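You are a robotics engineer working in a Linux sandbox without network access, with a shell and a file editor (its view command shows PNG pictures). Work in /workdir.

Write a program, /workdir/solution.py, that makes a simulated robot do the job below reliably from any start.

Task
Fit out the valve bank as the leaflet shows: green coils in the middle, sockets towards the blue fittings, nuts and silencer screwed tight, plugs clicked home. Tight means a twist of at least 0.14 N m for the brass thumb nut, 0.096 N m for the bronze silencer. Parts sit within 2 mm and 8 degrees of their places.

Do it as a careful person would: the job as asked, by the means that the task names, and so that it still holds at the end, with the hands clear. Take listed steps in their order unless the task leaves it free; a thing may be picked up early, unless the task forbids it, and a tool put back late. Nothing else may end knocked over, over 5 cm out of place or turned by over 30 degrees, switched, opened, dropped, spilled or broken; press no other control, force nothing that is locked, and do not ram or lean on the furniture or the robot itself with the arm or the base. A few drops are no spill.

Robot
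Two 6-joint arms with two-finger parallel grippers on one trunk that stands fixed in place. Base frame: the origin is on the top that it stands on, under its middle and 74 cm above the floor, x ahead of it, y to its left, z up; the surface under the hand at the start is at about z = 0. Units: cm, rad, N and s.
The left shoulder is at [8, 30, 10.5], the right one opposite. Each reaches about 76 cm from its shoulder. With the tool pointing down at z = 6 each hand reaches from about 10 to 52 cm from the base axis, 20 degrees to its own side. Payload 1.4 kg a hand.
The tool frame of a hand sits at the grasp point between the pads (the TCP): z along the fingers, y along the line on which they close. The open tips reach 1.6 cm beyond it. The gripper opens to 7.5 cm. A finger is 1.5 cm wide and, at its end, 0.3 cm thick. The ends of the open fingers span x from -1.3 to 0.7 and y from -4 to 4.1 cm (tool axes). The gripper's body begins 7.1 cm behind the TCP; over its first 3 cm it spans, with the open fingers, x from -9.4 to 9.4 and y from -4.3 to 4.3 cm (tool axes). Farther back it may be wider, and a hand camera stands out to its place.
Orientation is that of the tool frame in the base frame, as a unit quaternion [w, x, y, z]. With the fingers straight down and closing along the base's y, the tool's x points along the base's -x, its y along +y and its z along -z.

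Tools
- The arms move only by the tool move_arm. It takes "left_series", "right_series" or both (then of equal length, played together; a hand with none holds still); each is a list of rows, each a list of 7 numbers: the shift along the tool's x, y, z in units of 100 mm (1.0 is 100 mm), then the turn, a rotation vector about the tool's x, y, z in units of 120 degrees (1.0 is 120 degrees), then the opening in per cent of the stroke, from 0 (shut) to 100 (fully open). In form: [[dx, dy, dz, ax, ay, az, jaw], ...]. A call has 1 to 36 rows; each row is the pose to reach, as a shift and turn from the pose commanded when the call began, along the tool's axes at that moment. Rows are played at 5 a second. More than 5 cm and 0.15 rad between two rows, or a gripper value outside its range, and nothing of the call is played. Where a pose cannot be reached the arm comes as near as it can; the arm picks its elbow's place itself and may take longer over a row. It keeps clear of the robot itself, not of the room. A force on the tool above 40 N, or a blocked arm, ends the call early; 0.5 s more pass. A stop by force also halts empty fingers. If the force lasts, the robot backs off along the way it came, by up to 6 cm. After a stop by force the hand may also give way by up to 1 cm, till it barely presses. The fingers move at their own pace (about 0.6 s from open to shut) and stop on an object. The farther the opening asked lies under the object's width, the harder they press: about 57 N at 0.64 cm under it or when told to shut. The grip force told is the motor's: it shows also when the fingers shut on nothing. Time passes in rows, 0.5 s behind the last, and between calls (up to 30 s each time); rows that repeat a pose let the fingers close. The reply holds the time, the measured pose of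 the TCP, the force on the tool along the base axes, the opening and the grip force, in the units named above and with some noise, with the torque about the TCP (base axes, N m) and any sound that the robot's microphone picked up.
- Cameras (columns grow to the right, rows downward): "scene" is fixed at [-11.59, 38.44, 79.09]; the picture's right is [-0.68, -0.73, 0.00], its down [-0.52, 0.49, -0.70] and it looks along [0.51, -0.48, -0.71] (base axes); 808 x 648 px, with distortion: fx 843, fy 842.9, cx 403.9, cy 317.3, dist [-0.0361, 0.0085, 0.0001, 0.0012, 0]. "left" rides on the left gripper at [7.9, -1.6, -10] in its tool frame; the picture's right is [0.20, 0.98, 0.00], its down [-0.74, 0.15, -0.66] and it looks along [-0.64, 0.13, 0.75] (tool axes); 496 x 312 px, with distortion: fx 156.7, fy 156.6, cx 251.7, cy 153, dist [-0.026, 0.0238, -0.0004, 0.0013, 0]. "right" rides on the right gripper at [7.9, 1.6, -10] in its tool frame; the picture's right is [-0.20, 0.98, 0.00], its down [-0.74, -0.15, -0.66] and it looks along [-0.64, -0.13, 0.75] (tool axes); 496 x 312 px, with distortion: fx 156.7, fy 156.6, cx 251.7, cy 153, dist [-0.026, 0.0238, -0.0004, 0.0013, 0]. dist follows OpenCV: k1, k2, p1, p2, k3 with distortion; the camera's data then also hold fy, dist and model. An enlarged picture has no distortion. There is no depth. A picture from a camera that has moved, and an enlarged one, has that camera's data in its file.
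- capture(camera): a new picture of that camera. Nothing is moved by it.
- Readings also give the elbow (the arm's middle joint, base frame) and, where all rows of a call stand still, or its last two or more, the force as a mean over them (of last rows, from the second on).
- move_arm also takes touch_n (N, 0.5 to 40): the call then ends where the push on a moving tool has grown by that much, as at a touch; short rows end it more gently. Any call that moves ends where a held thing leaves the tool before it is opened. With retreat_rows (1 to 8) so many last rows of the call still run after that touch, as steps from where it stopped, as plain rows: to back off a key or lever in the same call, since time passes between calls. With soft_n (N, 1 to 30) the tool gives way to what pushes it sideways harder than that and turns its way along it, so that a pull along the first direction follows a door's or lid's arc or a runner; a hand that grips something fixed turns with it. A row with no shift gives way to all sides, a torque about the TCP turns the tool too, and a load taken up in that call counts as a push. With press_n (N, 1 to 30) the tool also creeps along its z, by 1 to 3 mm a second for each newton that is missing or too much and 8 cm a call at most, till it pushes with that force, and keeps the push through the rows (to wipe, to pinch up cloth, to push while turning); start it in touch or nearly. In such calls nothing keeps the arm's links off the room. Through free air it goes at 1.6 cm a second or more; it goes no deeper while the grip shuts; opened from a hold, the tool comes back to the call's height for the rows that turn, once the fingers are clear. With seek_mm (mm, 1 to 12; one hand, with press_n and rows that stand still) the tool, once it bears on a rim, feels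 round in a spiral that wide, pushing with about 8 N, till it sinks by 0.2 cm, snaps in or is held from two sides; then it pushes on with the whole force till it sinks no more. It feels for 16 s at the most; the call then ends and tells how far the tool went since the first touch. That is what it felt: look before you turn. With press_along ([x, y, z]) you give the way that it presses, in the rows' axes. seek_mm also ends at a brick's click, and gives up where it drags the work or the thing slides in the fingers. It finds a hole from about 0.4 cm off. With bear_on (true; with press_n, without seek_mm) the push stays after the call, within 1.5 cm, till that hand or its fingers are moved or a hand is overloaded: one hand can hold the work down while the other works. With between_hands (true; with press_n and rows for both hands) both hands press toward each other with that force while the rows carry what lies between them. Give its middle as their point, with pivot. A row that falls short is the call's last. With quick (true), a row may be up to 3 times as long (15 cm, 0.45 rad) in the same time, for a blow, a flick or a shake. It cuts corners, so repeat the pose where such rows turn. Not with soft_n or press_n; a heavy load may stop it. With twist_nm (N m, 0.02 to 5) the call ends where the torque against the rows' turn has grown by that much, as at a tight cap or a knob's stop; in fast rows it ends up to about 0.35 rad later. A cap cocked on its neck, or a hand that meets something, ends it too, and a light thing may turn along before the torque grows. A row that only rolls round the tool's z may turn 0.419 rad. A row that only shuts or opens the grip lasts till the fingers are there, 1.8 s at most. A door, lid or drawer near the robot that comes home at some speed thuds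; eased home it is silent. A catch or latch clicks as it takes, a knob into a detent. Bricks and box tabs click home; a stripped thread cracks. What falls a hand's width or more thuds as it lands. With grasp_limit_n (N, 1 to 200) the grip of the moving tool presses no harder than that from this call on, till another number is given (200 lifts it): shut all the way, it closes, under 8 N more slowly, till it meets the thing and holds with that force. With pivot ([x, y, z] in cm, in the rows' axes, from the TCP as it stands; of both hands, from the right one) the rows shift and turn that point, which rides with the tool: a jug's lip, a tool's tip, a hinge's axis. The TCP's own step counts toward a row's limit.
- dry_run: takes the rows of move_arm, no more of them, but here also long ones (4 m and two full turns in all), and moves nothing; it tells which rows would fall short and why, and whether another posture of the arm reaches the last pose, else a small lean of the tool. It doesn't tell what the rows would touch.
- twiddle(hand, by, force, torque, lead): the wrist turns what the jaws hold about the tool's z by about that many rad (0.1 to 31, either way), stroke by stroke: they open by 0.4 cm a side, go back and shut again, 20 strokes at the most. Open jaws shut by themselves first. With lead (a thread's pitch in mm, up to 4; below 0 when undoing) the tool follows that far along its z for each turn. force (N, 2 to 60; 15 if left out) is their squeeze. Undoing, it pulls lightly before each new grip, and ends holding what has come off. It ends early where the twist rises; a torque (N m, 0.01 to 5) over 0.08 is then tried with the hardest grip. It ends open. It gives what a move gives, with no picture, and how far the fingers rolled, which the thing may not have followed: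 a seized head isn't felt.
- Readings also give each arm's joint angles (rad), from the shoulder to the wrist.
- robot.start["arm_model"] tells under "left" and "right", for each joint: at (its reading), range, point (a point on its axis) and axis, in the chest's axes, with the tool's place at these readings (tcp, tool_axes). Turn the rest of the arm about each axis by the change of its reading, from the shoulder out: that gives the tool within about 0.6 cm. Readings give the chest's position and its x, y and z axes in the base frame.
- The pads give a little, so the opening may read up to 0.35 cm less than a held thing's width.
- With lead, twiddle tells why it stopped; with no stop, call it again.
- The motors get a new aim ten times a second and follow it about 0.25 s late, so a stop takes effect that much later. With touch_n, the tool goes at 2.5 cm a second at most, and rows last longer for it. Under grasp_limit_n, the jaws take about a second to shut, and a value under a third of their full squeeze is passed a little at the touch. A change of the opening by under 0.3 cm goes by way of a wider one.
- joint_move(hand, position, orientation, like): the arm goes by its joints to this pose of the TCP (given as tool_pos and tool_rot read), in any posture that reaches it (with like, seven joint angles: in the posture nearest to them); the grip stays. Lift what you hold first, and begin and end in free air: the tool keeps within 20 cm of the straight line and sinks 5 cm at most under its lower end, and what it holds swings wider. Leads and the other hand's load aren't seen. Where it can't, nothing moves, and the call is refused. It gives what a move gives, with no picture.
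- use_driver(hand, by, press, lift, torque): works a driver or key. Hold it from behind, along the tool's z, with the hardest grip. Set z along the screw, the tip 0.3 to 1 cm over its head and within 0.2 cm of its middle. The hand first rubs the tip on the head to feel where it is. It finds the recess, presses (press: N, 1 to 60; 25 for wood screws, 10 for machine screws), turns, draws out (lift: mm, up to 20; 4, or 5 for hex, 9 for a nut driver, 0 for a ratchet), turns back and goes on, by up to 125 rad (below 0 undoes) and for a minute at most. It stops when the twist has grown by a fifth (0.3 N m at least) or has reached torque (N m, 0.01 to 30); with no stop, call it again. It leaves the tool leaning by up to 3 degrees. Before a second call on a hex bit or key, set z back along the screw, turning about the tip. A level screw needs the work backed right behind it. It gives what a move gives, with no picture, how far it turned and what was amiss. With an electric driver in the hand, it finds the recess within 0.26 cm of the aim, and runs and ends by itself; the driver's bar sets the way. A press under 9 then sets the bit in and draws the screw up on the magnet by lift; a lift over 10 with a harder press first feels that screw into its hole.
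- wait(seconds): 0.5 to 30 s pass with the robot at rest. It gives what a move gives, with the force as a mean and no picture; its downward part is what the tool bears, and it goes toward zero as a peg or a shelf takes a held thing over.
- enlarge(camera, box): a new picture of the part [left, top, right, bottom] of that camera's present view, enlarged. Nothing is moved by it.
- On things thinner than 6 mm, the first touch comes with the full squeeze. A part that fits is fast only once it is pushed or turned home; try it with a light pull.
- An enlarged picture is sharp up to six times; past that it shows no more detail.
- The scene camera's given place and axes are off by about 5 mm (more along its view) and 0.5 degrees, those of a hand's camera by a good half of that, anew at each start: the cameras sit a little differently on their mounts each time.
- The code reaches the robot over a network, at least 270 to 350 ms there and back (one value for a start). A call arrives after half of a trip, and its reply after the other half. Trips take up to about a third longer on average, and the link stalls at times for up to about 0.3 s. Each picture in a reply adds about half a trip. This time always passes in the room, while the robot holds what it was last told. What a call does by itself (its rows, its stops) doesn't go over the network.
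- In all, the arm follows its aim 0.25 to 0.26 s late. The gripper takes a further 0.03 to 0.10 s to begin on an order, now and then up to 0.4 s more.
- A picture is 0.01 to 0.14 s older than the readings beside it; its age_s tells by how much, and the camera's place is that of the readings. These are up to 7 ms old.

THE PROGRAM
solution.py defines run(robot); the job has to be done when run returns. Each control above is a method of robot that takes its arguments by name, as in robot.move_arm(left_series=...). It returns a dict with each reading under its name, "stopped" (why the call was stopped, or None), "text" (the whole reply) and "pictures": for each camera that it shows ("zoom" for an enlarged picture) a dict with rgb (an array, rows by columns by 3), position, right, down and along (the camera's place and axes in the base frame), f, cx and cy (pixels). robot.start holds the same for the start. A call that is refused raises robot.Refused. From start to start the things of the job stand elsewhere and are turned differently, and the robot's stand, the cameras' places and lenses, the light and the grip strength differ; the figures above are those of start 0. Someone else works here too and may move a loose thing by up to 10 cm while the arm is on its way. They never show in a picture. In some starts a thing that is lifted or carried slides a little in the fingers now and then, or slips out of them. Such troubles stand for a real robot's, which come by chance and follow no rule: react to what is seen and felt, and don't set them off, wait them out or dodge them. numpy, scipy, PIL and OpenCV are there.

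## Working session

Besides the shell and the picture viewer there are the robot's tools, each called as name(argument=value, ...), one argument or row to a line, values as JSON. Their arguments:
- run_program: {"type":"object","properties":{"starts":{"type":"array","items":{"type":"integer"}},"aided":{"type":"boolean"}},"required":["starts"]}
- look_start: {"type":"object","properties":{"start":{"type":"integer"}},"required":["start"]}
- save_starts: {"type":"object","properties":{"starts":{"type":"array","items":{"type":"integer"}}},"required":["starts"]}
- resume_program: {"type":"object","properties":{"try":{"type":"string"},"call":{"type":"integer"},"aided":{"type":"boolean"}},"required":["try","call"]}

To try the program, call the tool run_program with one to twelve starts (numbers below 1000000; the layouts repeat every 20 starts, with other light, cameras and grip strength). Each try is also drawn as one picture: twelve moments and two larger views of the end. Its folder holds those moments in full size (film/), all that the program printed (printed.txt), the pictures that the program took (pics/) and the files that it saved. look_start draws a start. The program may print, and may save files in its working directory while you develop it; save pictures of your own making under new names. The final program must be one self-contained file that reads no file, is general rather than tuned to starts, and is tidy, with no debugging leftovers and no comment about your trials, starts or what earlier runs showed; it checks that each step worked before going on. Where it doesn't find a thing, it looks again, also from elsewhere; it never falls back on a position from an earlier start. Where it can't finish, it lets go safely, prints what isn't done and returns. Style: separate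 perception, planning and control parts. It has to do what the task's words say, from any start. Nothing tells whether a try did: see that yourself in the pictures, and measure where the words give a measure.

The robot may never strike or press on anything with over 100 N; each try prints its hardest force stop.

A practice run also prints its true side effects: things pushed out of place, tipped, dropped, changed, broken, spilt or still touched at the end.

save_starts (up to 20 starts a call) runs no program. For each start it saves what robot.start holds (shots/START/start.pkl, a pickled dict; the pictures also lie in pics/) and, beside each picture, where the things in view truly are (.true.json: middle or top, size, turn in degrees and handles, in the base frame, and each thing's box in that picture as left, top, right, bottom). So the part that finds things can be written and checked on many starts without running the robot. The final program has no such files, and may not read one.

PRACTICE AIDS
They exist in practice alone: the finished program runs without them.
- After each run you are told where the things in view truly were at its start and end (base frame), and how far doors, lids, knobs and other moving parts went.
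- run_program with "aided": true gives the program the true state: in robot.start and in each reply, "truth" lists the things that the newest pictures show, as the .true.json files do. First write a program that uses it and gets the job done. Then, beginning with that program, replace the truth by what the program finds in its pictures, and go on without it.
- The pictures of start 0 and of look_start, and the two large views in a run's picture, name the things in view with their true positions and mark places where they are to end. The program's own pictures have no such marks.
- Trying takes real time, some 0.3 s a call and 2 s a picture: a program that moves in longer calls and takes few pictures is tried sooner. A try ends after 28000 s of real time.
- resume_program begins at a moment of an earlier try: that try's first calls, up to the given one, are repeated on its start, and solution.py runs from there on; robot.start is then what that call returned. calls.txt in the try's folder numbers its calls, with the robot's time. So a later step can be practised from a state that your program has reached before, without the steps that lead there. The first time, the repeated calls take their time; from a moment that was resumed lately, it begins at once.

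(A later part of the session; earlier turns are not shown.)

```bash
cd /workdir/dev; cat p5_scene.py p7_control.py
```

```text
CELL, MAP_CORNER, MAP_SIZE = 0.2, np.array([-42.0, -66.0]), np.array([440, 660])
MAP = np.dstack([*(MAP_CORNER[:, None, None] + CELL * (np.indices(MAP_SIZE) + 0.5)), np.zeros(MAP_SIZE)])


def disc(radius):
    return cv2.getStructuringElement(cv2.MORPH_ELLIPSE, (2 * round(radius / CELL) + 1,) * 2)


class Scene:
    """What is known of the table: the loose and the fitted parts, the leaflet, and where the mat lies bare."""

    def __init__(self):
        self.loose, self.fitted = [], []
        self.leaflet, self.leaflet_found = shift(BOARD_EDGES[1] + 3), False
        self.bare = (np.abs(MAP[..., 1]) < 30) & (MAP[..., 0] < BOARD_EDGES[1] + 3)
        self.posts = []     # the robot's own trunk and feet: place, radius, height

    def heap(self):
        """The likely height of whatever lies on the mat and is too large to be a part."""
        large = cv2.morphologyEx(np.uint8(~self.bare), cv2.MORPH_OPEN, disc(2.0))
        behind_leaflet = (apply(inverse(self.leaflet), MAP)[..., 0] > 0) & (np.abs(MAP[..., 1]) <= 33)
        large[behind_leaflet | (MAP[..., 0] < -24)] = 0
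        inward = cv2.distanceTransform(large, cv2.DIST_L2, 3) * CELL
        return np.where(large, np.minimum(1.5 + 1.6 * inward, 15), -5).astype(np.float32)

    def within_reach(self, place):
        on_post = any(norm((place - post)[:2]) < radius for post, radius, _ in self.posts)
        return -26 < place[0] < 30 and abs(place[1]) < 46 and not on_post


class Eye:
    """A hand's camera. It finds its own place from the board, and then the parts."""

    def __init__(self, robot, arm, scene):
        self.robot, self.arm, self.scene = robot, arm, scene
        told = robot.start["pictures"][arm.side]
        self.size = np.array(np.shape(told["rgb"])[1::-1])
        self.told_mount = inverse(arm.read) @ told_camera(told)
        self.mount, self.mount_information = self.told_mount, spread(0.25, 0.4)
        self.white, self.wide, self.chances, self.located = np.array([182.0, 170.0, 140.0]), None, None, False

    @property
    def camera(self):
        return self.arm.tool @ self.mount

    def shoot(self, corner, size):
        box = [int(round(edge)) for edge in (*corner, *(corner + size))]
        picture, camera = read_picture(self.robot.enlarge(camera=self.arm.side, box=box))
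        self.arm.read = camera @ inverse(self.told_mount)
        return picture

    def zoom(self, place, half):
        """An enlarged picture of what lies within `half` cm round a place in the site frame."""
        local = apply(inverse(self.camera), place)
        height = 2 * half * self.wide.focal * norm(local) / max(local[2], 2) ** 2
        size = self.size * np.clip(height / self.size[1], 1 / 6, 1)
        return self.shoot(np.clip(self.wide.project(local) - size / 2, 0, self.size - size), size)

    def hand_hiders(self, margin=0.15):
        into, held = inverse(self.mount), self.arm.held
        hiders = [(gripper_shape(round(self.arm.width, 1)), into, margin)]
        return hiders + ([(held.kind.shape, into @ held.frame, 0.3)] if held else [])

    def hiders(self, without=None):
        into = inverse(self.camera)
        parts = [part for part in self.scene.loose + self.scene.fitted if part is not without]
        return self.hand_hiders() + [(part.kind.shape, into @ part.frame, 0.05) for part in parts]

    def find_mount(self):
        """Corrects the camera's place on the tool from the fingers that it sees."""
        self.wide = self.shoot(np.zeros(2), self.size)
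        pictures = [self.wide, self.zoom(apply(self.arm.tool, -0.5 * Z), 2 + self.arm.width / 5)]
        shape, known = gripper_shape(round(self.arm.width, 2)), inverse(self.mount)
        fit = fit_edges(shape, known, pictures[:1], known, self.mount_information, search=0.4)
        fit = fit_edges(shape, fit.frame, pictures, known, self.mount_information, search=0.15)
        if fit.support > 0.45:
            self.mount, self.mount_information = inverse(fit.frame), self.mount_information + 0.1 * fit.information

    def look(self, *zooms):
        """Takes a wide picture and enlarged ones (each a place and a half width), and finds the camera's place."""
        self.wide = self.shoot(np.zeros(2), self.size)
        pictures = [self.zoom(*zoom) for zoom in zooms]
        self.located = self.locate([self.wide] + pictures)
        if self.located:
            seen = self.wide.paint(self.wide.canvas(255), BOARD_SHAPE, inverse(self.camera))
            board = self.wide.smooth[(seen == BOARD) & ~self.covered(self.hiders())]
            if len(board) > 6000:
                self.white = np.median(board, axis=0) * 165 / np.median(board, axis=0).mean()
        self.chances = materials(self.wide.smooth, self.white)
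        return pictures

    def locate(self, pictures):
        arm, hiders, expected = self.arm, self.hiders(), inverse(self.camera)
        rotation, doubt = expected[:3, :3], arm.calibration.doubt(arm.joints)
        effect = -np.block([[rotation, rotation @ np.cross(np.eye(3), arm.tool[:3, 3])], [0 * rotation, rotation]])
        belief = np.linalg.inv(4 * effect @ doubt @ effect.T)

        def best_fit(starts):
            fits = [fit_edges(BOARD_SHAPE, start, [self.wide], expected, belief, hiders, search)
                    for start in starts for search in (0.3, 0.7)]
            return max(fits, key=lambda one: one.support, default=Fit(expected))

        fit, lost = best_fit([expected]), np.trace(doubt[3:, 3:]) > (1.5 * DEG) ** 2
        if lost or fit.support < 0.55:
            leads = search_edges(BOARD_SHAPE, expected, self.wide, hiders, (14 if lost else 4) * DEG)
            fit = best_fit([fit.frame] + leads)
        if lost and fit.support < 0.72:
            fit = best_fit(fit.frame @ shift(y=stems * STEM_PITCH) for stems in range(-2, 3))
        if len(pictures) > 1:
            fit = fit_edges(BOARD_SHAPE, fit.frame, pictures, expected, belief, hiders, 0.1)
        if fit.support < (0.65 if lost else 0.55) or fit.count < (250 if lost else 60):
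            return False
        arm.calibration.learn(arm.joints, inverse(self.mount @ fit.frame), 0.2 * effect.T @ fit.information @ effect)
        return True

    def covered(self, hiders, rim=2):
        """The pixels of the wide picture that show these shapes."""
        canvas = self.wide.canvas()
        for shape, frame, _ in hiders:
            self.wide.paint(canvas, shape, frame, 1)
        return cv2.dilate(canvas, np.ones((2 * rim + 1,) * 2)) > 0

    def map_mat(self):
        """Notes where the wide picture shows bare mat."""
        local = apply(inverse(self.camera), MAP)
        pixels = np.float32(self.wide.project(local))
        self.scene.bare |= (cv2.remap(self.chances[MAT], pixels, None, cv2.INTER_LINEAR) > 0.6) & (local[..., 2] > 3)

    def leaflet_evidence(self, frames):
        """For each of these poses of the leaflet, how much of its lower outline has paper inside and mat outside."""
        along, up = np.linspace(-20.5, 20.5, 42), np.outer(np.linspace(0.5, 4, 8), turn(Y * 27 * DEG) @ Z)
        inside = np.vstack([np.outer(along, Y) + up[0], up + 20.4 * Y, up - 20.4 * Y])
        outside = np.vstack([np.outer(along, Y) - 0.6 * X, up + 21.6 * Y, up - 21.6 * Y])
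        shares = []
        for points, image in ((inside, self.chances[PALE]), (outside, self.chances[MAT])):
            pixels = np.float32(self.wide.project(carry(inverse(self.camera) @ frames, points)))
            shares.append(cv2.remap(image, pixels, None, cv2.INTER_LINEAR))
        return np.sum(shares[0] * shares[1], axis=1)

    def closeup(self, kinds, place, picture=None, expected=None):
        """The part that lies at a place."""
        half = max(kind.shape.radius for kind in kinds) + 1
        picture = picture or self.zoom(place, half + 0.3)
        hiders = self.hiders(expected) + [(BOARD_SHAPE, inverse(self.camera), -0.15)]
        return Closeup(picture, self.camera, self.white, place, half, hiders).recognise(kinds, expected)

    def seated_part(self, part):
        """What a new look shows of a part that should be on its seat."""
        half = part.kind.shape.radius + 1
        picture, _ = self.look((part.middle, half + 0.3), (part.frame[:3, 3], 6))
        closeup = SeatCloseup(picture, self.camera, self.white, part.middle, half, self.hiders(part))
        return closeup.recognise([part.kind], part)

    def held_part(self, picture=None):
        """The part between the jaws, with its pose in the tool frame."""
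        held = self.arm.held
        half = held.kind.shape.radius + 1
        picture = picture or self.zoom(apply(self.arm.tool, held.middle), half)
        hiders = self.hand_hiders(-0.02)[:1]
        return HeldCloseup(picture, self.mount, self.white, held.middle, half, hiders).recognise([held.kind], held)

    def is_gone(self, part):
        """Whether the wide picture shows that a part is no longer where it was."""
        local = apply(inverse(self.camera), part.middle)
        if local[2] < 4 or norm(local) > 38 or not self.wide.shows(self.wide.project(local), 8):
            return False
        body = self.wide.paint(self.wide.canvas(255), part.kind.shape, inverse(self.camera) @ part.frame)
        body = np.isin(body, part.kind.colours)
        shown = body & ~self.covered(self.hiders(part))
        if shown.sum() < 0.6 * body.sum() + 10 or hidden(local[None], [(BOARD_SHAPE, inverse(self.camera), 0.2)])[0]:
            return False
        return self.chances[part.kind.colours][:, shown].sum(axis=0).mean() < 0.3

    def strays(self, kinds):
        """Places where the wide picture has a patch in the colour of these kinds that no known thing explains."""
        camera, places = self.camera, []
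        known = self.covered(self.hiders() + [(LEAFLET_SHAPE, inverse(camera) @ self.scene.leaflet, 0),
                                              (STEMS_SHAPE, inverse(camera), 0)])
        colours = sorted({colour for kind in kinds for colour in kind.colours})
        mask = np.uint8((self.chances[colours].sum(axis=0) > 0.5) & ~known)
        for operation in (cv2.MORPH_OPEN, cv2.MORPH_CLOSE):
            mask = cv2.morphologyEx(mask, operation, np.ones((3, 3)))
        _, _, stats, centres = cv2.connectedComponentsWithStats(mask)
        radius = min(kind.shape.radius for kind in kinds)
        for count, ray in zip(stats[1:, cv2.CC_STAT_AREA], self.wide.rays(centres[1:])):
            direction, place = camera[:3, :3] @ ray, camera[:3, 3]
            for _ in range(2):
                depth = (camera[2, 3] - ground(place) - 1.3) / max(-direction[2], 0.01)
                place = camera[:3, 3] + depth * direction
            area = count * (depth / self.wide.focal) ** 2 / norm(ray)
            if 0.3 < area / radius ** 2 < 9 and depth * norm(ray) < 45 and self.scene.within_reach(place):
                places.append(place)
        return sorted(places, key=lambda place: norm(place - camera[:3, 3]))


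# ======================================================================================================================
# Control
# ======================================================================================================================

FULL_OPENING = 7.5
SHAKE = np.outer([1, -0.7, 0.45, -0.25, 0], [0.015, 0.015, -0.015, 0.025, 0.025, 0.025])


class Setback(Exception):
    """A move did not go as planned; the job goes on from what is seen next."""


class Arm:
    """One arm: its readings, the pose that it was last told, and the part that it holds."""

    def __init__(self, robot, side, base, scene):
        self.robot, self.side = robot, side
        self.linkage = Linkage(robot.start, side)
        self.calibration = Calibration(self.linkage, base)
        self.take(robot.start)
        self.aim, self.opening, self.parked = self.read, FULL_OPENING, False
        self.held, self.gripped = None, 0.0     # the part between the jaws, and the width at which they last shut
        self.snapped = False                    # whether a latch has been heard
        self.failures = []                      # tool poses at which taking a part went wrong
        self.eye = Eye(robot, self, scene)

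    def take(self, reply):
        w, x, y, z = reply[f"{self.side}_tool_rot"]
        self.read = pose(Rotation.from_quat([x, y, z, w]).as_matrix(), reply[f"{self.side}_tool_pos"])
        self.width, self.posture = reply[f"{self.side}_gripper_width"], reply[f"{self.side}_joint angles"]
        if any(sound in str(reply.get("heard")) for sound in ("snap", "click")):
            self.snapped = True
        return reply

    @property
    def joints(self):
        return self.linkage.solve(self.read)

    @property
    def tool(self):
        return self.calibration.tool(self.joints)

    def anchor(self):
        """Tells the arm to be where it is, so that the pose from which its rows count is known."""
        self.aim = self.read
        x, y, z, w = map(float, Rotation.from_matrix(self.read[:3, :3]).as_quat())
        with contextlib.suppress(self.robot.Refused):
            self.take(self.robot.joint_move(hand=self.side, position=self.read[:3, 3].tolist(),
                                            orientation=[w, x, y, z], like=list(self.posture)))

    def play(self, aims, **options):
        """Sends the tool through these poses, given as the readings have them."""
        jaw = float(np.clip(100 * self.opening / FULL_OPENING, 0, 100))
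        rows = [[*map(float, step[:3, 3] / 10), *map(float, turn_vector(step[:3, :3]) / (120 * DEG)), jaw]
                for step in inverse(self.aim) @ np.asarray(aims)]
        reply = self.take(self.robot.move_arm(**{f"{self.side}_series": rows}, **options))
        self.aim, self.parked = aims[-1], False
        if reply["stopped"] or "press_n" in options or norm(gap(aims[-1], self.read)[:3]) > 2:
            self.anchor()
        return reply

    def follow(self, waypoints, pace=1.0, shake=0.0):
        """Moves along a path of joint angles. A fading shake at its end frees the joints from their friction."""
        joints = spaced(self.linkage, [self.linkage.solve(self.aim), *waypoints], pace)
        aims = self.linkage.tool(np.vstack([joints, joints[-1] + shake * SHAKE]) if shake else joints)
        for chunk in np.array_split(aims, 1 + (len(aims) - 1) // 36):
            reply = self.play(chunk)
            if reply["stopped"] or norm(gap(chunk[-1], self.read)[:3]) > 2:
                raise Setback(f"the {self.side} arm did not get there: {reply['stopped'] or 'it fell short'}")

    def go(self, tool, pace=0.5, shake=0.0):
        self.follow([self.calibration.joints(tool)], pace, shake)

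    def rise(self, height):
        tool = self.tool
        self.follow([within_reach(self, shift(z=share * height) @ tool) for share in (0.3, 0.6, 1)], 0.3)

    def trim(self, tool, tolerance, shake=0.0):
        """Moves on, against the joints' friction, till the tool is near this pose."""
        for _ in range(3):
            miss = gap(tool, self.tool)
            if norm(miss[:3]) < tolerance and norm(miss[3:]) < 12 * tolerance * DEG:
                break
            start = self.joints if shake else self.linkage.solve(self.aim)
            self.follow([start + self.calibration.joints(tool) - self.joints], 0.5, shake)

    def open(self, opening):
        self.opening = opening
        self.play([self.aim])

    def shut(self, force=200):
        self.opening = 0
        self.play([self.aim], grasp_limit_n=force)
        self.gripped = self.width

    def roll(self, axis, tool, end, rate, **options):
        """Turns a tool pose clockwise about the z of a frame, from where the hand is to this angle.

        Returns whether the turn was stopped on the way.
        """
        start = wrap(heading(tool[:3, 0]) - heading(self.calibration.tool(self.linkage.solve(self.aim))[:3, 0]))
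        paces = np.r_[0.3, 0.7, np.ones(int(abs(end - start) / rate)), 0.7, 0.3]
        tools = axis @ axis_spins(2, -start - (end - start) * np.cumsum(paces) / paces.sum()) @ inverse(axis) @ tool
        joints = np.array([self.calibration.joints(one) for one in tools])
        return bool(self.play(self.linkage.tool(joints), quick=True, **options)["stopped"])

    def press(self, force, rows, **options):
        self.play([self.aim] * rows, press_n=force, **options)

    def holds_fast(self):
        """Whether a light pull leaves the held part where it is."""
        before = self.tool
        for pull in (0.9, 1.6):
            self.go(shift(z=pull) @ before, 0.1)
            risen = self.tool[2, 3] - before[2, 3]
            if not 0.12 < risen < 0.45:
                break
        self.go(before, 0.1)
        return risen < 0.35
```

```bash
cd /workdir/dev; cat p6_plan.py
```

```text
# ======================================================================================================================
# Planning
# ======================================================================================================================

FINGERTIP = 1.587
JAW_PLAY = 1.1      # how much wider than a part the jaws open round it
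HOVER = 3.0         # how far above a grasp or a setting-down the hand stops to look
DOWN = np.diag([-1.0, 1.0, -1.0, 1.0])


class Step:
    """A step of the leaflet: a kind of part, its seat, and how far it goes down from the seat's mouth.

    `catch` is the height over the seat at which a thread or a latch takes the part. A screwed part also has the
    twist to give it (N m), and the height over its seat at which the fingertips turn it.
    """

    def __init__(self, name, kind, seat, depth, catch=0.0, torque=0.0, tips=0.0):
        self.name, self.kind, self.seat, self.depth = name, kind, seat, depth
        self.catch, self.torque, self.tips = catch, torque, tips


STEPS = ([Step(f"coil {number}", kind, stem, STEM_HEIGHT) for number, (kind, stem)
          in enumerate(zip((BLACK_COIL, GREEN_COIL, GREEN_COIL, BLACK_COIL), STEMS), 1)]
         + [Step(f"nut {number}", NUT, stem @ shift(z=COIL_HEIGHT), STEM_HEIGHT - COIL_HEIGHT, 0.73, 0.24, 0.42)
            for number, stem in enumerate(STEMS, 1)]
         + [Step(f"plug {number}", PLUG, stem @ SOCKET, 0.8, 0.2) for number, stem in enumerate(STEMS, 1)]
         + [Step("silencer", SILENCER, PORT @ shift(z=-0.8), 0.8, 0.55, 0.17, 2.45)])


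def stamp(heights, shape, frame):
    """Raises a height map to the top of each solid of a shape."""
    for corners, _, _ in shape.solids:
        corners = apply(frame, corners)
        cells = cv2.convexHull(np.round(((corners[:, :2] - MAP_CORNER) / CELL - 0.5)[:, ::-1] * 8).astype(np.int32))
        top = cv2.fillConvexPoly(np.zeros_like(heights), cells, float(corners[:, 2].max()), shift=3)
        np.maximum(heights, top, out=heights)
    return heights


BOARD_HEIGHTS = stamp(np.zeros(MAP_SIZE, np.float32), BOARD_SHAPE, shift())


@functools.lru_cache(maxsize=None)
def hand_points(width):
    """Points over the gripper, in the tool frame, with all that its fingers sweep as they open round this width."""
    points = []
    for side in (-1, 1):
        sections = np.array(finger_sections(width, side))
        sections[:, 2:, 1] += side * JAW_PLAY / 2
        for level, count in ((0, 3), (0.25, 3), (0.55, 4), (1, 4), (1.3, 4), (1.65, 4), (2, 4)):
            lower = min(int(level), 1)
            section = sections[lower] + (level - lower) * (sections[lower + 1] - sections[lower])
            points += [*np.linspace(section[2], section[3], count), *section[:2]]
    points += [(x, y, -7.1) for x in np.linspace(-9.4, 0.6, 5) for y in np.linspace(-4.3, 4.3, 4)]
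    points += [(-9.4, y, -10) for y in (-3, 0, 3)]
    return np.array(points)


class Terrain:
    """The heights of all that a hand must keep clear of, grown by three margins, and those of the cloth."""

    MARGINS = ((0.2, 0.03, 25.0), (0.6, 0.08, 0.5), (1.6, 0.16, 0.12))     # sideways, upward per cm from the tips, cost

    def __init__(self, scene, without=None):
        self.heights = BOARD_HEIGHTS.copy()
        behind, along, _ = np.moveaxis(apply(inverse(scene.leaflet), MAP), -1, 0)
        sheet = (behind > -0.2) & ((np.abs(along) < 21.6) | (not scene.leaflet_found))
        self.heights[sheet] = np.minimum((behind[sheet] + 0.4) / np.tan(27 * DEG), 27)
        for place, radius, height in scene.posts:
            self.heights[np.linalg.norm(MAP[..., :2] - place[:2], axis=-1) < radius] = height
        for part in scene.loose + scene.fitted:
            if part is not without:
                stamp(self.heights, part.kind.shape, part.frame)
        self.levels = [cv2.dilate(self.heights, disc(margin)) for margin, _, _ in self.MARGINS]
        self.cloth = scene.heap()

    @staticmethod
    def cells(points):
        cells = np.clip(((points[..., :2] - MAP_CORNER) / CELL).astype(np.int32), 0, MAP_SIZE - 1)
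        return cells[..., 0] * MAP_SIZE[1] + cells[..., 1]

    def crowding(self, linkage, tools, joints, points):
        """The cost of how near the hand comes to things, for each of these tool poses."""
        points = linkage.hand(tools, joints, points)
        lever = np.linalg.norm(points[:1] - carry(tools[:1], FINGERTIP * Z[None]), axis=2)
        cells, cost = self.cells(points), 0
        for level, (_, slope, weight) in zip(self.levels, self.MARGINS):
            sunk = (level.take(cells) + 0.1 + slope * lever - points[..., 2]).max(axis=1)
            cost = cost + weight * np.clip(sunk, 0, 1.5)
        return cost + 0.4 * np.maximum((self.cloth.take(cells) + 0.5 - points[..., 2]).max(axis=1), 0)

    def spots(self, radius, count=20):
        """Places, well spread, where a flat and free patch of this radius lies."""
        flat = cv2.dilate(self.heights, disc(radius)) - cv2.erode(self.heights, disc(radius)) < 0.05
        free = flat & (np.abs(self.heights - ground(MAP)) < 0.05) & (cv2.dilate(self.cloth, disc(radius + 2)) < 0)
        free &= (MAP[..., 0] > -17) & (MAP[..., 0] < 15) & (np.abs(MAP[..., 1]) < 27)
        places = (MAP + self.heights[..., None] * Z)[::2, ::2][free[::2, ::2]]
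        distances, spots = 1e3 - np.linalg.norm(places - (-12, 0, 0), axis=1), []
        for _ in range(min(count, len(places))):
            spots.append(places[distances.argmax()])
            distances = np.minimum(distances, np.linalg.norm((places - spots[-1]) * (1, 1, 4), axis=1))
        return spots


def cramping(arm, joints, points):
    """The cost of how near the joints come to their stops and the hand to the robot's own body."""
    room, clearance = arm.calibration.room(joints), arm.linkage.clearance(joints, points)
    cost = 2 * np.maximum(0.15 - room, 0) + 30 * np.maximum(0.04 - room, 0)
    return cost + 0.3 * np.maximum(2.5 - clearance, 0) + 4 * np.maximum(0.9 - clearance, 0)


class Grasp:
    """A pose of the tool in a part's frame, the part's width there, and what such a grasp costs."""

    def __init__(self, frame, width, cost=0.0):
        self.frame, self.width, self.cost = frame, width, cost


@functools.lru_cache(maxsize=None)
def grasps_of(kind):
    grasps = []
    for closing, width, point, stands in kind.holds:
        for sign, angle, (rank, (depth, offset)) in itertools.product((1, -1)[:1 + (kind.folds == 1)],
                                                                     np.arange(0, 360, 15) * DEG, enumerate(stands)):
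            frame = pose(swing(Y, sign * closing) @ turn(Y * angle), point) @ shift(offset, 0, depth - FINGERTIP)
            if kind.shape.distance(apply(frame, hand_points(width + 0.3))).min() > 0.05:
                grasps.append(Grasp(frame, width, 0.12 * rank))
    return grasps


class Options:
    """Ways to hold a part at given placements. Each placement has a number, shared by those that look alike."""

    def __init__(self, grasps, rotations, places, numbers, steepest):
        frames = np.array([grasp.frame for grasp in grasps])
        axes = np.einsum("pi,gij->pgj", rotations[:, 2, :3], frames[:, :3, :3])
        level = np.abs(axes[..., 1])
        turned, self.grasp = np.nonzero((level <= max(level.min() + 0.06, 0.06)) & (-axes[..., 2] > np.cos(steepest)))
        self.number = (numbers[turned] + (numbers.max() + 1) * np.arange(len(places))[:, None]).ravel()
        self.placement = np.concatenate([shift(*place) @ rotations[turned] for place in places])
        self.grasp = np.tile(self.grasp, len(places))
        self.tool = self.placement @ frames[self.grasp]
        self.width = np.array([grasp.width for grasp in grasps])[self.grasp]
        self.bias = np.array([grasp.cost for grasp in grasps])[self.grasp] + 0.5 * (1 + self.tool[:, 2, 2])

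    def costs(self, arm, terrain, rise, sweep=(0.0,)):
        """What each way costs for an arm that comes down to it from `rise` above and may roll to these angles."""
        calibration, linkage = arm.calibration, arm.linkage
        costs = np.full(len(self.tool), np.inf)
        for width in np.unique(self.width):
            rows = np.flatnonzero(self.width == width)
            for rows in np.array_split(rows, 1 + len(rows) // 4000):
                above = calibration.rough_joints(shift(z=rise) @ self.tool[rows])
                reached, points = calibration.room(above) > 0, hand_points(width)
                rows, cramp, crowding = rows[reached], cramping(arm, above[reached], points), 0
                for roll in sweep:
                    tools = self.tool[rows] @ spin(Z * roll)
                    joints = calibration.rough_joints(tools)
                    cramp = np.maximum(cramp, cramping(arm, joints, points))
                    cramp[calibration.room(joints) <= 0] = np.inf
                    crowding = np.maximum(crowding, terrain.crowding(linkage, tools, joints, points))
                costs[rows] = self.bias[rows] + cramp + crowding
        for tool in arm.failures:
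            costs[np.abs(self.tool - tool)[:, :3].reshape(-1, 12).max(axis=1) < 0.6] += 3
        return costs


def least(count, groups, values):
    result = np.full(count, np.inf)
    np.minimum.at(result, groups, values)
    return result


class Route:
    """The cheapest ways to bring one part to its seat: at once, or by setting it down and taking it anew."""

    RISKS = {(NUT, 1): 1.5, (SILENCER, 0): 0.8, (PLUG, 0): 0.1}

    def __init__(self, arms, scene, part, step):
        self.arms, self.part, self.kind, self.step = arms, part, part.kind, step
        self.terrain, self.grasps = Terrain(scene, part), grasps_of(part.kind)
        self.rests, self.spots, self.values = None, None, None
        seats = self.seats(self.grasps)
        self.onward = {arm: least(len(self.grasps), seats.grasp, self.seat_costs(seats, arm)) for arm in arms}

    def seats(self, grasps):
        return Options(grasps, self.step.seat @ self.kind.copies, [0 * Z], np.zeros(self.kind.folds, int),
                       6 * DEG if self.step.torque else 35 * DEG)

    def seat_costs(self, seats, arm):
        sweep = (0, -50 * DEG, 50 * DEG) if self.step.torque else (0,)
        facing = 0.1 * (1 + seats.tool[:, 0, 0])
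        return seats.costs(arm, self.terrain, self.step.depth + 0.6, sweep) + 3 * (1 + seats.tool[:, 2, 2]) + facing

    def stops(self, grasps):
        options = Options(grasps, self.rests[0], self.spots, self.rests[1], 50 * DEG)
        options.bias += self.rests[2][options.number % (self.rests[1].max() + 1)] / 2
        return options

    def allow_stops(self):
        """Works out what it costs to go on from each pose in which the part could be set down."""
        kind, rotations, numbers, risks = self.kind, [], [], []
        lying = self.part.frame[2, 2] < 0.9
        for index, up in enumerate(kind.rests[:3 if kind.folds == 1 else 2] if lying else kind.rests[:1]):
            for rotation in kind.turned_up(up, 15 * DEG):
                frame = pose(rotation, -rotation @ kind.shape.middle)
                frame = shift(z=-apply(frame, kind.shape.corners)[:, 2].min()) @ frame
                rotations += list(frame @ kind.copies)
                numbers += [len(risks)] * kind.folds
                risks.append(self.RISKS.get((kind, index), 0.0))
        self.rests = np.array(rotations), np.array(numbers), np.array(risks)
        self.spots = self.terrain.spots(kind.shape.radius + 0.3)
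        stops = self.stops(self.grasps)
        costs = {arm: stops.costs(arm, self.terrain, HOVER) for arm in self.arms}
        for _ in range(3):
            self.values = np.min([least(len(risks) * len(self.spots), stops.number,
                                        1 + costs[arm] + self.onward[arm][stops.grasp]) for arm in self.arms], axis=0)
            for arm in self.arms:
                detour = least(len(self.grasps), stops.grasp, costs[arm] + self.values[stops.number])
                self.onward[arm] = np.minimum(self.onward[arm], detour)

    def pick(self, frame, preferred=None):
        """The cost, the arm and the grasp with which to take the part from this pose.

        `preferred` is an arm, its tool pose, and what it is worth to keep to them.
        """
        options = Options(self.grasps, frame @ self.kind.copies, [0 * Z], np.zeros(self.kind.folds, int), 50 * DEG)
        costs = {arm: options.costs(arm, self.terrain, HOVER) for arm in self.arms}
        if preferred:
            arm, tool, worth = preferred
            costs[arm] = costs[arm] - worth * (np.sum(options.tool[:, :3, :3] * tool[:3, :3], axis=(1, 2)) > 2.96)
        while True:
            totals = np.array([costs[arm] + self.onward[arm][options.grasp] for arm in self.arms])
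            if self.values is not None or totals.min(initial=np.inf) < 1.6:
                break
            self.allow_stops()
        if not np.isfinite(totals).any():
            return np.inf, None, None
        side, best = np.unravel_index(totals.argmin(), totals.shape)
        return totals.min(), self.arms[side], Grasp(inverse(frame) @ options.tool[best], options.width[best])

    def place(self, arm):
        """The pose to which the arm should bring the part that it holds, and whether that is its seat."""
        frame, kind = arm.held.frame, self.kind
        across = spin(Z * (heading(frame[1, :3]) - np.pi / 2)) if kind.folds > 4 else shift()
        grasps = [Grasp(inverse(frame @ across), round(arm.width, 1))]
        seats = self.seats(grasps)
        costs = self.seat_costs(seats, arm)
        if self.values is None and costs.min(initial=np.inf) > 1.6:
            self.allow_stops()
        if self.values is not None:
            stops = self.stops(grasps)
            distances = np.linalg.norm(stops.tool[:, :3, 3] - arm.tool[:3, 3], axis=1)
            totals = stops.costs(arm, self.terrain, HOVER) + np.minimum(self.values[stops.number], 50) + 0.004 * distances
            if totals.min(initial=np.inf) < costs.min(initial=np.inf):
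                return stops.placement[totals.argmin()] @ inverse(across), False
        return (seats.placement[costs.argmin()] @ inverse(across), True) if np.isfinite(costs).any() else (None, False)


def within_reach(arm, tool):
    """The joints for a tool pose, pitched outward or drawn inward as little as the arm's reach demands."""
    out = unit((tool[:3, 3] - apply(arm.calibration.stand, arm.linkage.foot)) * (1, 1, 0))
    changes = sorted(itertools.product(np.arange(0, 50, 2), np.arange(0, 20, 2)), key=lambda one: one[0] + 4 * one[1])
    joints = arm.calibration.rough_joints(np.array([
        nudge(tool, np.r_[-inward * out, np.cross(out, Z) * pitch * DEG]) for pitch, inward in changes]))
    room = arm.calibration.room(joints)
    return np.clip(joints[np.minimum(room, 0.03).argmax()], arm.linkage.low + 0.02, arm.linkage.high - 0.02)


def spaced(linkage, waypoints, step):
    """Joint angles along a path, eased at its ends, of which none is more than `step` rows from the one before."""
    legs = [np.linspace(a, b, 12, endpoint=False) for a, b in zip(waypoints, waypoints[1:])]
    fine = np.vstack([*legs, waypoints[-1]])
    tools = linkage.tool(fine)
    turns = np.arccos(np.clip((np.sum(tools[1:, :3, :3] * tools[:-1, :3, :3], axis=(1, 2)) - 1) / 2, -1, 1))
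    shifts = np.linalg.norm(np.diff(tools[:, :3, 3], axis=0), axis=1)
    run = np.r_[0, np.cumsum(np.maximum(turns / 0.14, shifts / 4.0) + 1e-9)]
    rows = np.arange(int(np.ceil(run[-1] / step)) + 2)
    paces = np.minimum(np.minimum(rows + 1, len(rows) - rows) / 3, 1)
    return np.array([np.interp(np.cumsum(paces) / paces.sum() * run[-1], run, angles) for angles in fine.T]).T


def way_up(arm, tool, height, drift):
    """Waypoints from a tool pose up to this height, drifting by up to `drift` towards the middle of the board."""
    forward, rise = np.clip(6 - tool[0, 3], -drift, drift), max(height - tool[2, 3], 0)
    return [within_reach(arm, shift(forward * share ** 2, 0, rise * share) @ tool)
            for share in (0.25, 0.5, 1) if rise or drift]


def plan_path(arm, terrain, goal):
    """Waypoints from where the arm is to these joints: up, across at a height that clears everything, and down."""
    calibration, linkage, start = arm.calibration, arm.linkage, arm.joints
    ends = calibration.tool(start), calibration.tool(goal)
    points = hand_points(round(max(arm.width, arm.opening) - JAW_PLAY / 2, 1))
    if arm.held:
        points = np.vstack([points, apply(arm.held.frame, arm.held.kind.shape.corners[::2])])
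    best = np.inf, None
    for height, drift in itertools.product((0, 7, 10, 12.5, 15, 19, 23), (0, 7, 14)):
        up, down = (way_up(arm, end, height, drift) for end in ends)
        waypoints = [start, *up, *down[::-1], goal]
        joints = spaced(linkage, waypoints, 0.35)
        tools = calibration.rough_tools(joints)
        crowding = terrain.crowding(linkage, tools, joints, points)
        away = np.min([np.linalg.norm(carry(tools, points[::20]) - apply(end, points[::20]), axis=2).max(axis=1)
                       for end in ends], axis=0)
        lowered = terrain.crowding(linkage, shift(z=-1.2) @ tools, joints, points) * (away > 3)
        clearance = linkage.clearance(joints, points)
        cramp = 10 * max(0.6 - clearance.min(), 0) + 0.5 * np.max(np.maximum(2.5 - clearance, 0) * (away > 3))
        cost = 4 * crowding.max() + min(lowered.max(), 10) + cramp + 0.004 * len(joints)
        best = min(best, (cost, waypoints), key=lambda one: one[0])
    return best[1]


def stroke_range(arm, terrain, tool, width):
    """The widest range of angles through which a hand can turn about its own z at this pose."""
    angles = np.arange(-150, 151, 5) * DEG
    tools = tool @ axis_spins(2, angles)
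    joints = arm.calibration.rough_joints(tools)
    crowding = terrain.crowding(arm.linkage, tools, joints, hand_points(width))
    free = (cramping(arm, joints, hand_points(width)) < 0.21) & (crowding < crowding.min() + 0.5)
    runs = [list(run) for inside, run in itertools.groupby(range(len(angles)), free.__getitem__) if inside]
    widest = max(runs, key=len, default=[len(angles) // 2])
    return angles[widest[0]], angles[widest[-1]]


def tool_for(target, held, near):
    """The tool pose close to `near` that brings the held part to the target, or to a pose that looks the same."""
    now = near @ held.frame
    if held.kind.folds > 4:
        target = pose(swing(now[:3, 2], target[:3, 2]) @ now[:3, :3], target[:3, 3])
    else:
        target = max(target @ held.kind.copies, key=lambda copy: np.sum(copy[:3, :3] * now[:3, :3]))
    return target @ inverse(held.frame)


def free_tool(arm, terrain, radius):
    """An upright tool pose near the present one, with the fingertips on a free patch of this radius."""
    tools = np.array([shift(*spot + FINGERTIP * Z) @ spin(Z * yaw) @ DOWN for spot in terrain.spots(radius, 40)
                      for yaw in np.arange(-90, 91, 30) * DEG])
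    above, points = shift(z=1.5) @ tools, hand_points(round(arm.width, 1))
    joints = arm.calibration.rough_joints(above)
    costs = terrain.crowding(arm.linkage, above, joints, points)
    costs += 0.02 * np.linalg.norm(tools[:, :3, 3] - arm.tool[:3, 3], axis=1) + 10 * cramping(arm, joints, points)
    return tools[costs.argmin()]
```

```bash
cd /workdir/dev; cat p8_job.py
```

```text
# ======================================================================================================================
# The job
# ======================================================================================================================

LOOKALIKES = [[BLACK_COIL], [GREEN_COIL], [PLUG], [NUT, SILENCER]]
# Places to look down from, in the site frame: x, y to the hand's own side, height, and the hand's turn in degrees.
SURVEY_VIEWS = [(-4, 12, 17, 0), (9, 15, 16, 0), (7, 27, 19, 0), (-12, 19, 17, 0)]
FIRST_VIEWS = [SURVEY_VIEWS[0], SURVEY_VIEWS[0], (-2, 4, 17, 0), (0, 10, 21, 0)]
SEARCH_VIEWS = [(-8, 4, 14, 0), (12, 8, 12, -50), (14, 22, 12, -80), (14, 22, 12, 60), (-2, 8, 14, -80),
                (-10, 14, 14, -90), (-10, 24, 14, 70), (3, 27, 20, 70), (-16, 22, 12, 0), (20, 25, 12, 0)]
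PATIENCE = 12       # setbacks in one step after which the job is given up
EMPTY = 0.8         # jaws that close farther than this hold nothing


class Job:
    def __init__(self, robot):
        self.scene, self.troubles = Scene(), (Setback, robot.Refused, ValueError)
        width, height = np.shape(robot.start["pictures"]["scene"]["rgb"])[1::-1]
        site = find_board(*read_picture(robot.enlarge(camera="scene", box=[0, 0, width, height])))
        self.arms = [Arm(robot, side, inverse(site), self.scene) for side in ("left", "right")]
        self.move_stand(inverse(site))
        self.leaflet_poses = np.array([shift(x, y) @ spin(Z * yaw * DEG) for x in np.arange(20, 30, 0.3)
                                       for y in np.arange(-22, 22, 0.6) for yaw in np.arange(-6, 6.1, 1.5)])
        self.leaflet_votes = np.zeros(len(self.leaflet_poses))
        self.route, self.tries = None, 0    # the plan for the part in hand, and how often it was offered to its seat
        self.started = None                 # the arm and the part that it has left on the present step's seat
        self.done = []

    def move_stand(self, base):
        """Notes where the robot stands in the site frame, also for an arm that has not yet seen the board."""
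        self.scene.posts = [(apply(base, (0, 0, 0)), 6.5, 60)]
        for arm in self.arms:
            self.scene.posts.append((apply(base, arm.linkage.foot), 5.5, 13))
            if not arm.calibration.values.any():
                arm.calibration.base = base

    # ---- Moving about

    def travel(self, arm, goal, shake=0.0):
        for other in self.arms:
            if other is not arm:
                self.park(other)
        arm.follow(plan_path(arm, Terrain(self.scene), goal)[1:], shake=shake)

    def park(self, arm):
        if not arm.parked:
            outward = shift(*arm.linkage.foot[:2]) @ spin(Z * np.sign(arm.linkage.foot[1]) * 25 * DEG)
            rest = arm.linkage.solve(outward @ shift(27, 0, 22) @ spin(-Y * 20 * DEG) @ DOWN)
            arm.follow(plan_path(arm, Terrain(self.scene), rest)[1:])
            arm.parked = True

    # ---- Finding the parts

    def missing(self, kind):
        parts = self.scene.loose + self.scene.fitted + [arm.held for arm in self.arms if arm.held]
        return kind.count - sum(part.kind is kind for part in parts)

    def take_stock(self, eye, keep=None):
        """Drops the parts that the newest wide picture no longer shows, and adds those that it shows anew."""
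        scene = self.scene
        if not eye.located:
            return
        scene.loose = [part for part in scene.loose if part is keep or not eye.is_gone(part)]
        for kinds in LOOKALIKES:
            for place in eye.strays(kinds)[:6]:
                if any(self.missing(kind) > 0 for kind in kinds):
                    part = eye.closeup(kinds, place)
                    known = any(norm(part.middle - other.middle) < 1.2 for other in scene.loose + scene.fitted)
                    if part.sure and not known:
                        scene.loose.append(part)

    def view_from(self, arm, x, y, z, yaw):
        side = np.sign(arm.linkage.foot[1])
        self.travel(arm, within_reach(arm, shift(x, side * y, z) @ spin(Z * side * yaw * DEG) @ DOWN))

    def lock_on(self, arm):
        """Looks down from one place after another till this hand's camera has found the board."""
        arm.opening = FULL_OPENING
        for view in FIRST_VIEWS:
            self.view_from(arm, *view)
            arm.eye.find_mount()
            arm.eye.look()
            if arm.eye.located:
                return
            if not any(one.calibration.values.any() for one in self.arms):
                self.move_stand(inverse(find_board(arm.eye.wide, arm.read @ arm.eye.mount)))
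        raise Setback(f"the {arm.side} camera does not find the board")

    def survey(self):
        """Lets each hand look over its side of the table, for the parts, the leaflet and the bare mat."""
        for arm in self.arms:
            arm.anchor()
        for arm in self.arms:
            self.lock_on(arm)
            for number, view in enumerate(SURVEY_VIEWS):
                if number > 0:
                    arm.opening = 3.0 if number % 2 else FULL_OPENING
                    self.view_from(arm, *view)
                    if number == 1:
                        arm.eye.find_mount()
                    arm.eye.look()
                if arm.eye.located:
                    self.move_stand(arm.calibration.stand)
                    arm.eye.map_mat()
                    self.leaflet_votes += arm.eye.leaflet_evidence(self.leaflet_poses)
                    self.scene.leaflet = self.leaflet_poses[self.leaflet_votes.argmax()]
                    self.take_stock(arm.eye)
        self.scene.leaflet_found = True

    def search(self, kind):
        """Looks from one place after another till no part of this kind is missing."""
        for arm in sorted(self.arms, key=lambda arm: arm.parked):
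            for view in SURVEY_VIEWS + SEARCH_VIEWS:
                if self.missing(kind) <= 0:
                    return
                arm.opening = FULL_OPENING
                self.view_from(arm, *view)
                arm.eye.look()
                self.take_stock(arm.eye)

    # ---- Taking a part

    def fetch(self, step):
        """Takes up the part for this step that is easiest to bring to its seat."""
        if not any(part.kind is step.kind for part in self.scene.loose):
            self.search(step.kind)
        routes = [Route(self.arms, self.scene, part, step) for part in self.scene.loose if part.kind is step.kind]
        choices = [(*route.pick(route.part.frame), route) for route in routes]
        _, arm, grasp, self.route = min(choices, key=lambda choice: choice[0], default=(None,) * 4)
        if arm is None:
            self.scene.loose = [part for part in self.scene.loose if part.kind is not step.kind]
            raise Setback(f"no {step.kind.name} is found that a hand can take")
        self.tries = 0
        self.pick(self.route.part, *self.approach(self.route, arm, grasp))

    def approach(self, route, arm, grasp):
        """Brings a hand over a part and looks at it closely. Returns the arm and the grasp once the two agree."""
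        part = route.part
        for worth in (0.3, 0.8, 2, 5):
            tool = part.frame @ grasp.frame
            arm.opening = grasp.width + JAW_PLAY
            arm.failures.append(tool)
            self.travel(arm, within_reach(arm, shift(z=HOVER) @ tool), shake=1)
            picture, = arm.eye.look((part.middle, part.kind.shape.radius + 1.3))
            seen = arm.eye.closeup([part.kind], part.middle, picture, part)
            if not seen.likely:
                self.scene.loose.remove(part)
                raise Setback(f"the {part.kind.name} is not where it was")
            arm.failures.pop()
            part.frame, looked = seen.frame, arm
            self.take_stock(arm.eye, part)
            route.terrain = Terrain(self.scene, part)
            _, arm, grasp = route.pick(part.frame, (arm, tool, worth))
            if arm is None:
                raise Setback(f"no hand can take the {part.kind.name}")
            change = gap(part.frame @ grasp.frame, tool)
            if arm is looked and norm(change[:3]) < 1.0 and norm(change[3:]) < 12 * DEG:
                return arm, grasp
        raise Setback(f"the {part.kind.name} looks different each time")

    def pick(self, part, arm, grasp):
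        tool = part.frame @ grasp.frame
        arm.opening = grasp.width + JAW_PLAY
        arm.failures.append(tool)
        arm.follow([arm.calibration.joints(shift(z=height) @ tool) for height in (HOVER - 0.6, 1.2, 0.2)], 0.3)
        arm.trim(tool, 0.12)
        miss = (inverse(tool) @ arm.tool)[:3, 3]
        arm.shut()
        self.scene.loose.remove(part)
        arm.held = Part(part.kind, shift(-miss[0], 0, -miss[2]) @ inverse(grasp.frame))
        arm.rise(HOVER)
        self.check_held(arm)
        arm.failures.pop()

    def check_held(self, arm, picture=None):
        seen = arm.eye.held_part(picture) if arm.width > EMPTY else None
        if not (seen and seen.likely):
            arm.held.support = 0.0
            raise Setback(f"the {arm.held.kind.name} is not in the hand as it should be")
        arm.held = seen

    # ---- Bringing it to its seat

    def deliver(self, arm, step):
        """Brings the held part to its seat, or to a place from which a better hold can be had."""
        target, at_seat = self.route.place(arm) if arm.held.likely and self.tries < 3 else (None, False)
        if target is None:
            self.put_aside(arm)
        elif not at_seat:
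            self.set_down(arm, target)
        else:
            self.tries += 1
            arm.snapped = False
            self.insert(arm, step, target)
            if step.torque:
                self.start_thread(arm, step)
            elif step.catch:
                self.click(arm, step)
            self.leave(arm, step)

    def line_up(self, arm, target, height, tolerance):
        """Brings the held part to this height above a target, by what the hand's camera sees of both."""
        planned = tool = target @ inverse(arm.held.frame)
        self.travel(arm, within_reach(arm, shift(z=height + 0.5) @ tool), shake=1)
        for _ in range(3):
            self.look_at_held(arm, target)
            tool = tool_for(target, arm.held, tool)
            if norm(gap(tool, planned)[:3]) > 0.6 or norm(gap(tool, planned)[3:]) > 7 * DEG:
                raise Setback(f"the {arm.held.kind.name} has moved in the fingers")
            miss = gap(shift(z=height) @ tool, arm.tool)
            arm.trim(shift(z=height) @ tool, tolerance, shake=1)
            if norm(miss[:2]) < 0.3 and norm(miss[3:]) < 1.5 * DEG:
                break
        return tool

    def look_at_held(self, arm, target):
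        """Finds anew where the hand and its part are; returns that part's height over the target."""
        middle, radius = apply(arm.tool, arm.held.middle), arm.held.kind.shape.radius
        picture, _ = arm.eye.look((middle, radius + 0.6), (target[:3, 3], 6))
        self.check_held(arm, picture)
        return (arm.tool @ arm.held.frame)[2, 3] - target[2, 3]

    def let_go(self, arm):
        part = Part(arm.held.kind, arm.tool @ arm.held.frame)
        arm.held = None
        arm.open(min(arm.width + JAW_PLAY, FULL_OPENING))
        return part

    def set_down(self, arm, target):
        tool = self.line_up(arm, target, 0.8, 0.2)
        arm.go(shift(z=-0.15) @ tool, 0.1)
        self.scene.loose.append(self.let_go(arm))
        arm.rise(HOVER)

    def put_aside(self, arm):
        """Lowers whatever the hand holds on to a free patch till it touches, and lets go."""
        reach = arm.held.kind.shape.radius
        tool = free_tool(arm, Terrain(self.scene), reach + 1)
        self.travel(arm, within_reach(arm, shift(z=2 * reach) @ tool))
        for height in np.arange(2 * reach - 0.4, -0.7, -0.4):
            arm.go(shift(z=height) @ tool, 0.1)
            if arm.tool[2, 3] > tool[2, 3] + height + 0.4:
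                break
        self.let_go(arm)
        arm.rise(HOVER + 1)
        arm.eye.look()
        self.take_stock(arm.eye)

    def insert(self, arm, step, target):
        """Lowers the held part into its seat as far as it goes unforced, and feels for the way where it meets a rim."""
        tool = self.line_up(arm, target, step.depth + 0.3, 0.08)
        for attempt, offset in enumerate((0, 0, -0.12, 0.12)):
            if attempt > 0:
                tool = tool_for(target, arm.held, tool) @ shift(x=offset)
                arm.rise(max(tool[2, 3] + step.depth + 0.4 - arm.tool[2, 3], 0.6))
                arm.trim(shift(z=step.depth + 0.3) @ tool, 0.08, shake=1)
            height = arm.tool[2, 3] - tool[2, 3]
            for level in np.linspace(height, step.catch - 0.25, 2 + int(height - step.catch))[1:]:
                arm.go(shift(z=level) @ tool, 0.12)
                if arm.tool[2, 3] - tool[2, 3] > level + 0.7:
                    break
            if self.look_at_held(arm, target) < step.catch + 0.16:
                return
            arm.press(8, 3, seek_mm=min(3 + attempt, 5))
            if self.look_at_held(arm, target) < step.catch + 0.2 or arm.snapped:
                return
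        raise Setback(f"the {step.kind.name} does not go into its seat")

    def click(self, arm, step):
        for force in (10, 16, 24):
            if not arm.snapped:
                arm.press(force, 8)
        if not (arm.snapped or arm.holds_fast()):
            raise Setback(f"the {step.kind.name} has not clicked")

    def start_thread(self, arm, step):
        tool = shift(z=-0.3) @ arm.tool
        last = stroke_range(arm, Terrain(self.scene), tool, round(arm.width, 1))[1]
        arm.roll(step.seat, tool, min(last, 1.5), 0.14, twist_nm=step.torque)
        if not arm.holds_fast():
            raise Setback(f"the thread of the {step.kind.name} has not caught")

    def leave(self, arm, step):
        self.let_go(arm)
        self.started = arm, Part(step.kind, step.seat)
        self.scene.fitted.append(self.started[1])

    # ---- Making it fast

    def screw(self, arm, step, part):
        """Turns a part on its thread, stroke by stroke, till it bears the twist."""
        width = part.kind.holds[0][1]
        tool = step.seat @ shift(z=step.tips + FINGERTIP) @ DOWN
        first, last = stroke_range(arm, Terrain(self.scene, part), tool, width)
        middle = (first + last) / 2
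        arm.opening = width + 1.4
        if norm(gap(tool, arm.tool)[:3]) > 1.5:
            self.travel(arm, within_reach(arm, shift(z=2) @ tool @ spin(Z * middle)), shake=1)
            arm.eye.look()
            arm.go(tool @ spin(Z * middle), 0.2)
        for _ in range(int(70 / max(last - first, 1))):
            if self.stroke(arm, step, tool, first, last, 40, 0.28, 0.6 * step.torque):
                if self.stroke(arm, step, tool, middle - 0.4, middle + 0.5, 200, 0.05, step.torque):
                    return True
            if arm.gripped < EMPTY:
                break
        return False

    def stroke(self, arm, step, tool, first, last, squeeze, rate, twist):
        """Goes back with open jaws, grips, turns and opens. Returns whether the twist stopped the turn."""
        opening = arm.opening
        arm.roll(step.seat, shift(z=0.1) @ tool, first, 0.28)
        arm.eye.look()
        arm.shut(squeeze)
        stopped = arm.gripped > EMPTY and arm.roll(step.seat, tool, last, rate, twist_nm=twist)
        arm.open(opening)
        return stopped

    def secure(self, step):
        """Tightens the part that was left on the seat, if it is screwed, and looks whether it sits as it should."""
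        arm, part = self.started
        tight = not step.torque or self.screw(arm, step, part)
        arm.rise(2.5)
        seen = arm.eye.seated_part(part)
        if seen.likely and tight and abs(gap(seen.frame, step.seat)[2]) < (0.33 if step.catch else 0.2):
            self.started = None
            self.done.append(step)
            return
        if not (seen.likely and step.torque):
            self.started = None
            self.scene.fitted.remove(part)
            self.scene.loose += [seen] if seen.likely else []
        raise Setback(f"the {step.kind.name} does not sit as it should")

    # ---- The whole job

    def recover(self, step):
        """Brings the working hand out of contact after a setback, and looks where things are now."""
        for arm in self.arms:
            if arm.parked:
                continue
            if arm.held and arm.width < EMPTY:
                arm.held = None
            elif arm.held and norm((arm.tool @ arm.held.frame - step.seat)[:3, 3]) < step.depth and arm.holds_fast():
                self.leave(arm, step)
            elif not arm.held and arm.opening == 0:
                arm.open(min(arm.width + JAW_PLAY, FULL_OPENING))
            arm.rise(float(np.clip(13 - arm.tool[2, 3], 0.5, 5)))
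            if not arm.held:
                arm.open(FULL_OPENING)
            arm.eye.look()
            self.take_stock(arm.eye)
            if arm.held:
                self.check_held(arm)

    def advance(self, step):
        """Does the next thing that this step needs."""
        carriers = [arm for arm in self.arms if arm.held]
        if not self.scene.leaflet_found:
            self.survey()
        elif self.started:
            self.secure(step)
        elif carriers:
            self.deliver(carriers[0], step)
        else:
            self.fetch(step)

    def complete(self, step):
        """Works at a step till it is done or patience runs out."""
        setbacks = 0
        for _ in range(4 * PATIENCE):
            try:
                self.advance(step)
            except self.troubles as setback:
                print(f"{step.name}: {setback}")
                setbacks += 1
                with contextlib.suppress(*self.troubles):
                    self.recover(step)
            if step in self.done or setbacks > PATIENCE:
                break
        return step in self.done

    def withdraw(self):
        """Puts down what a hand still holds, and takes both hands away from the work."""
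        for arm in sorted(self.arms, key=lambda arm: arm.parked):
            with contextlib.suppress(*self.troubles):
                if arm.held:
                    self.put_aside(arm)
                self.park(arm)


def run(robot):
    job = Job(robot)
    for step in STEPS:
        if not job.complete(step):
            break
    job.withdraw()
    left = [step.name for step in STEPS if step not in job.done]
    print(f"Not done: {', '.join(left)}." if left else "The valve bank is fitted out.")
```

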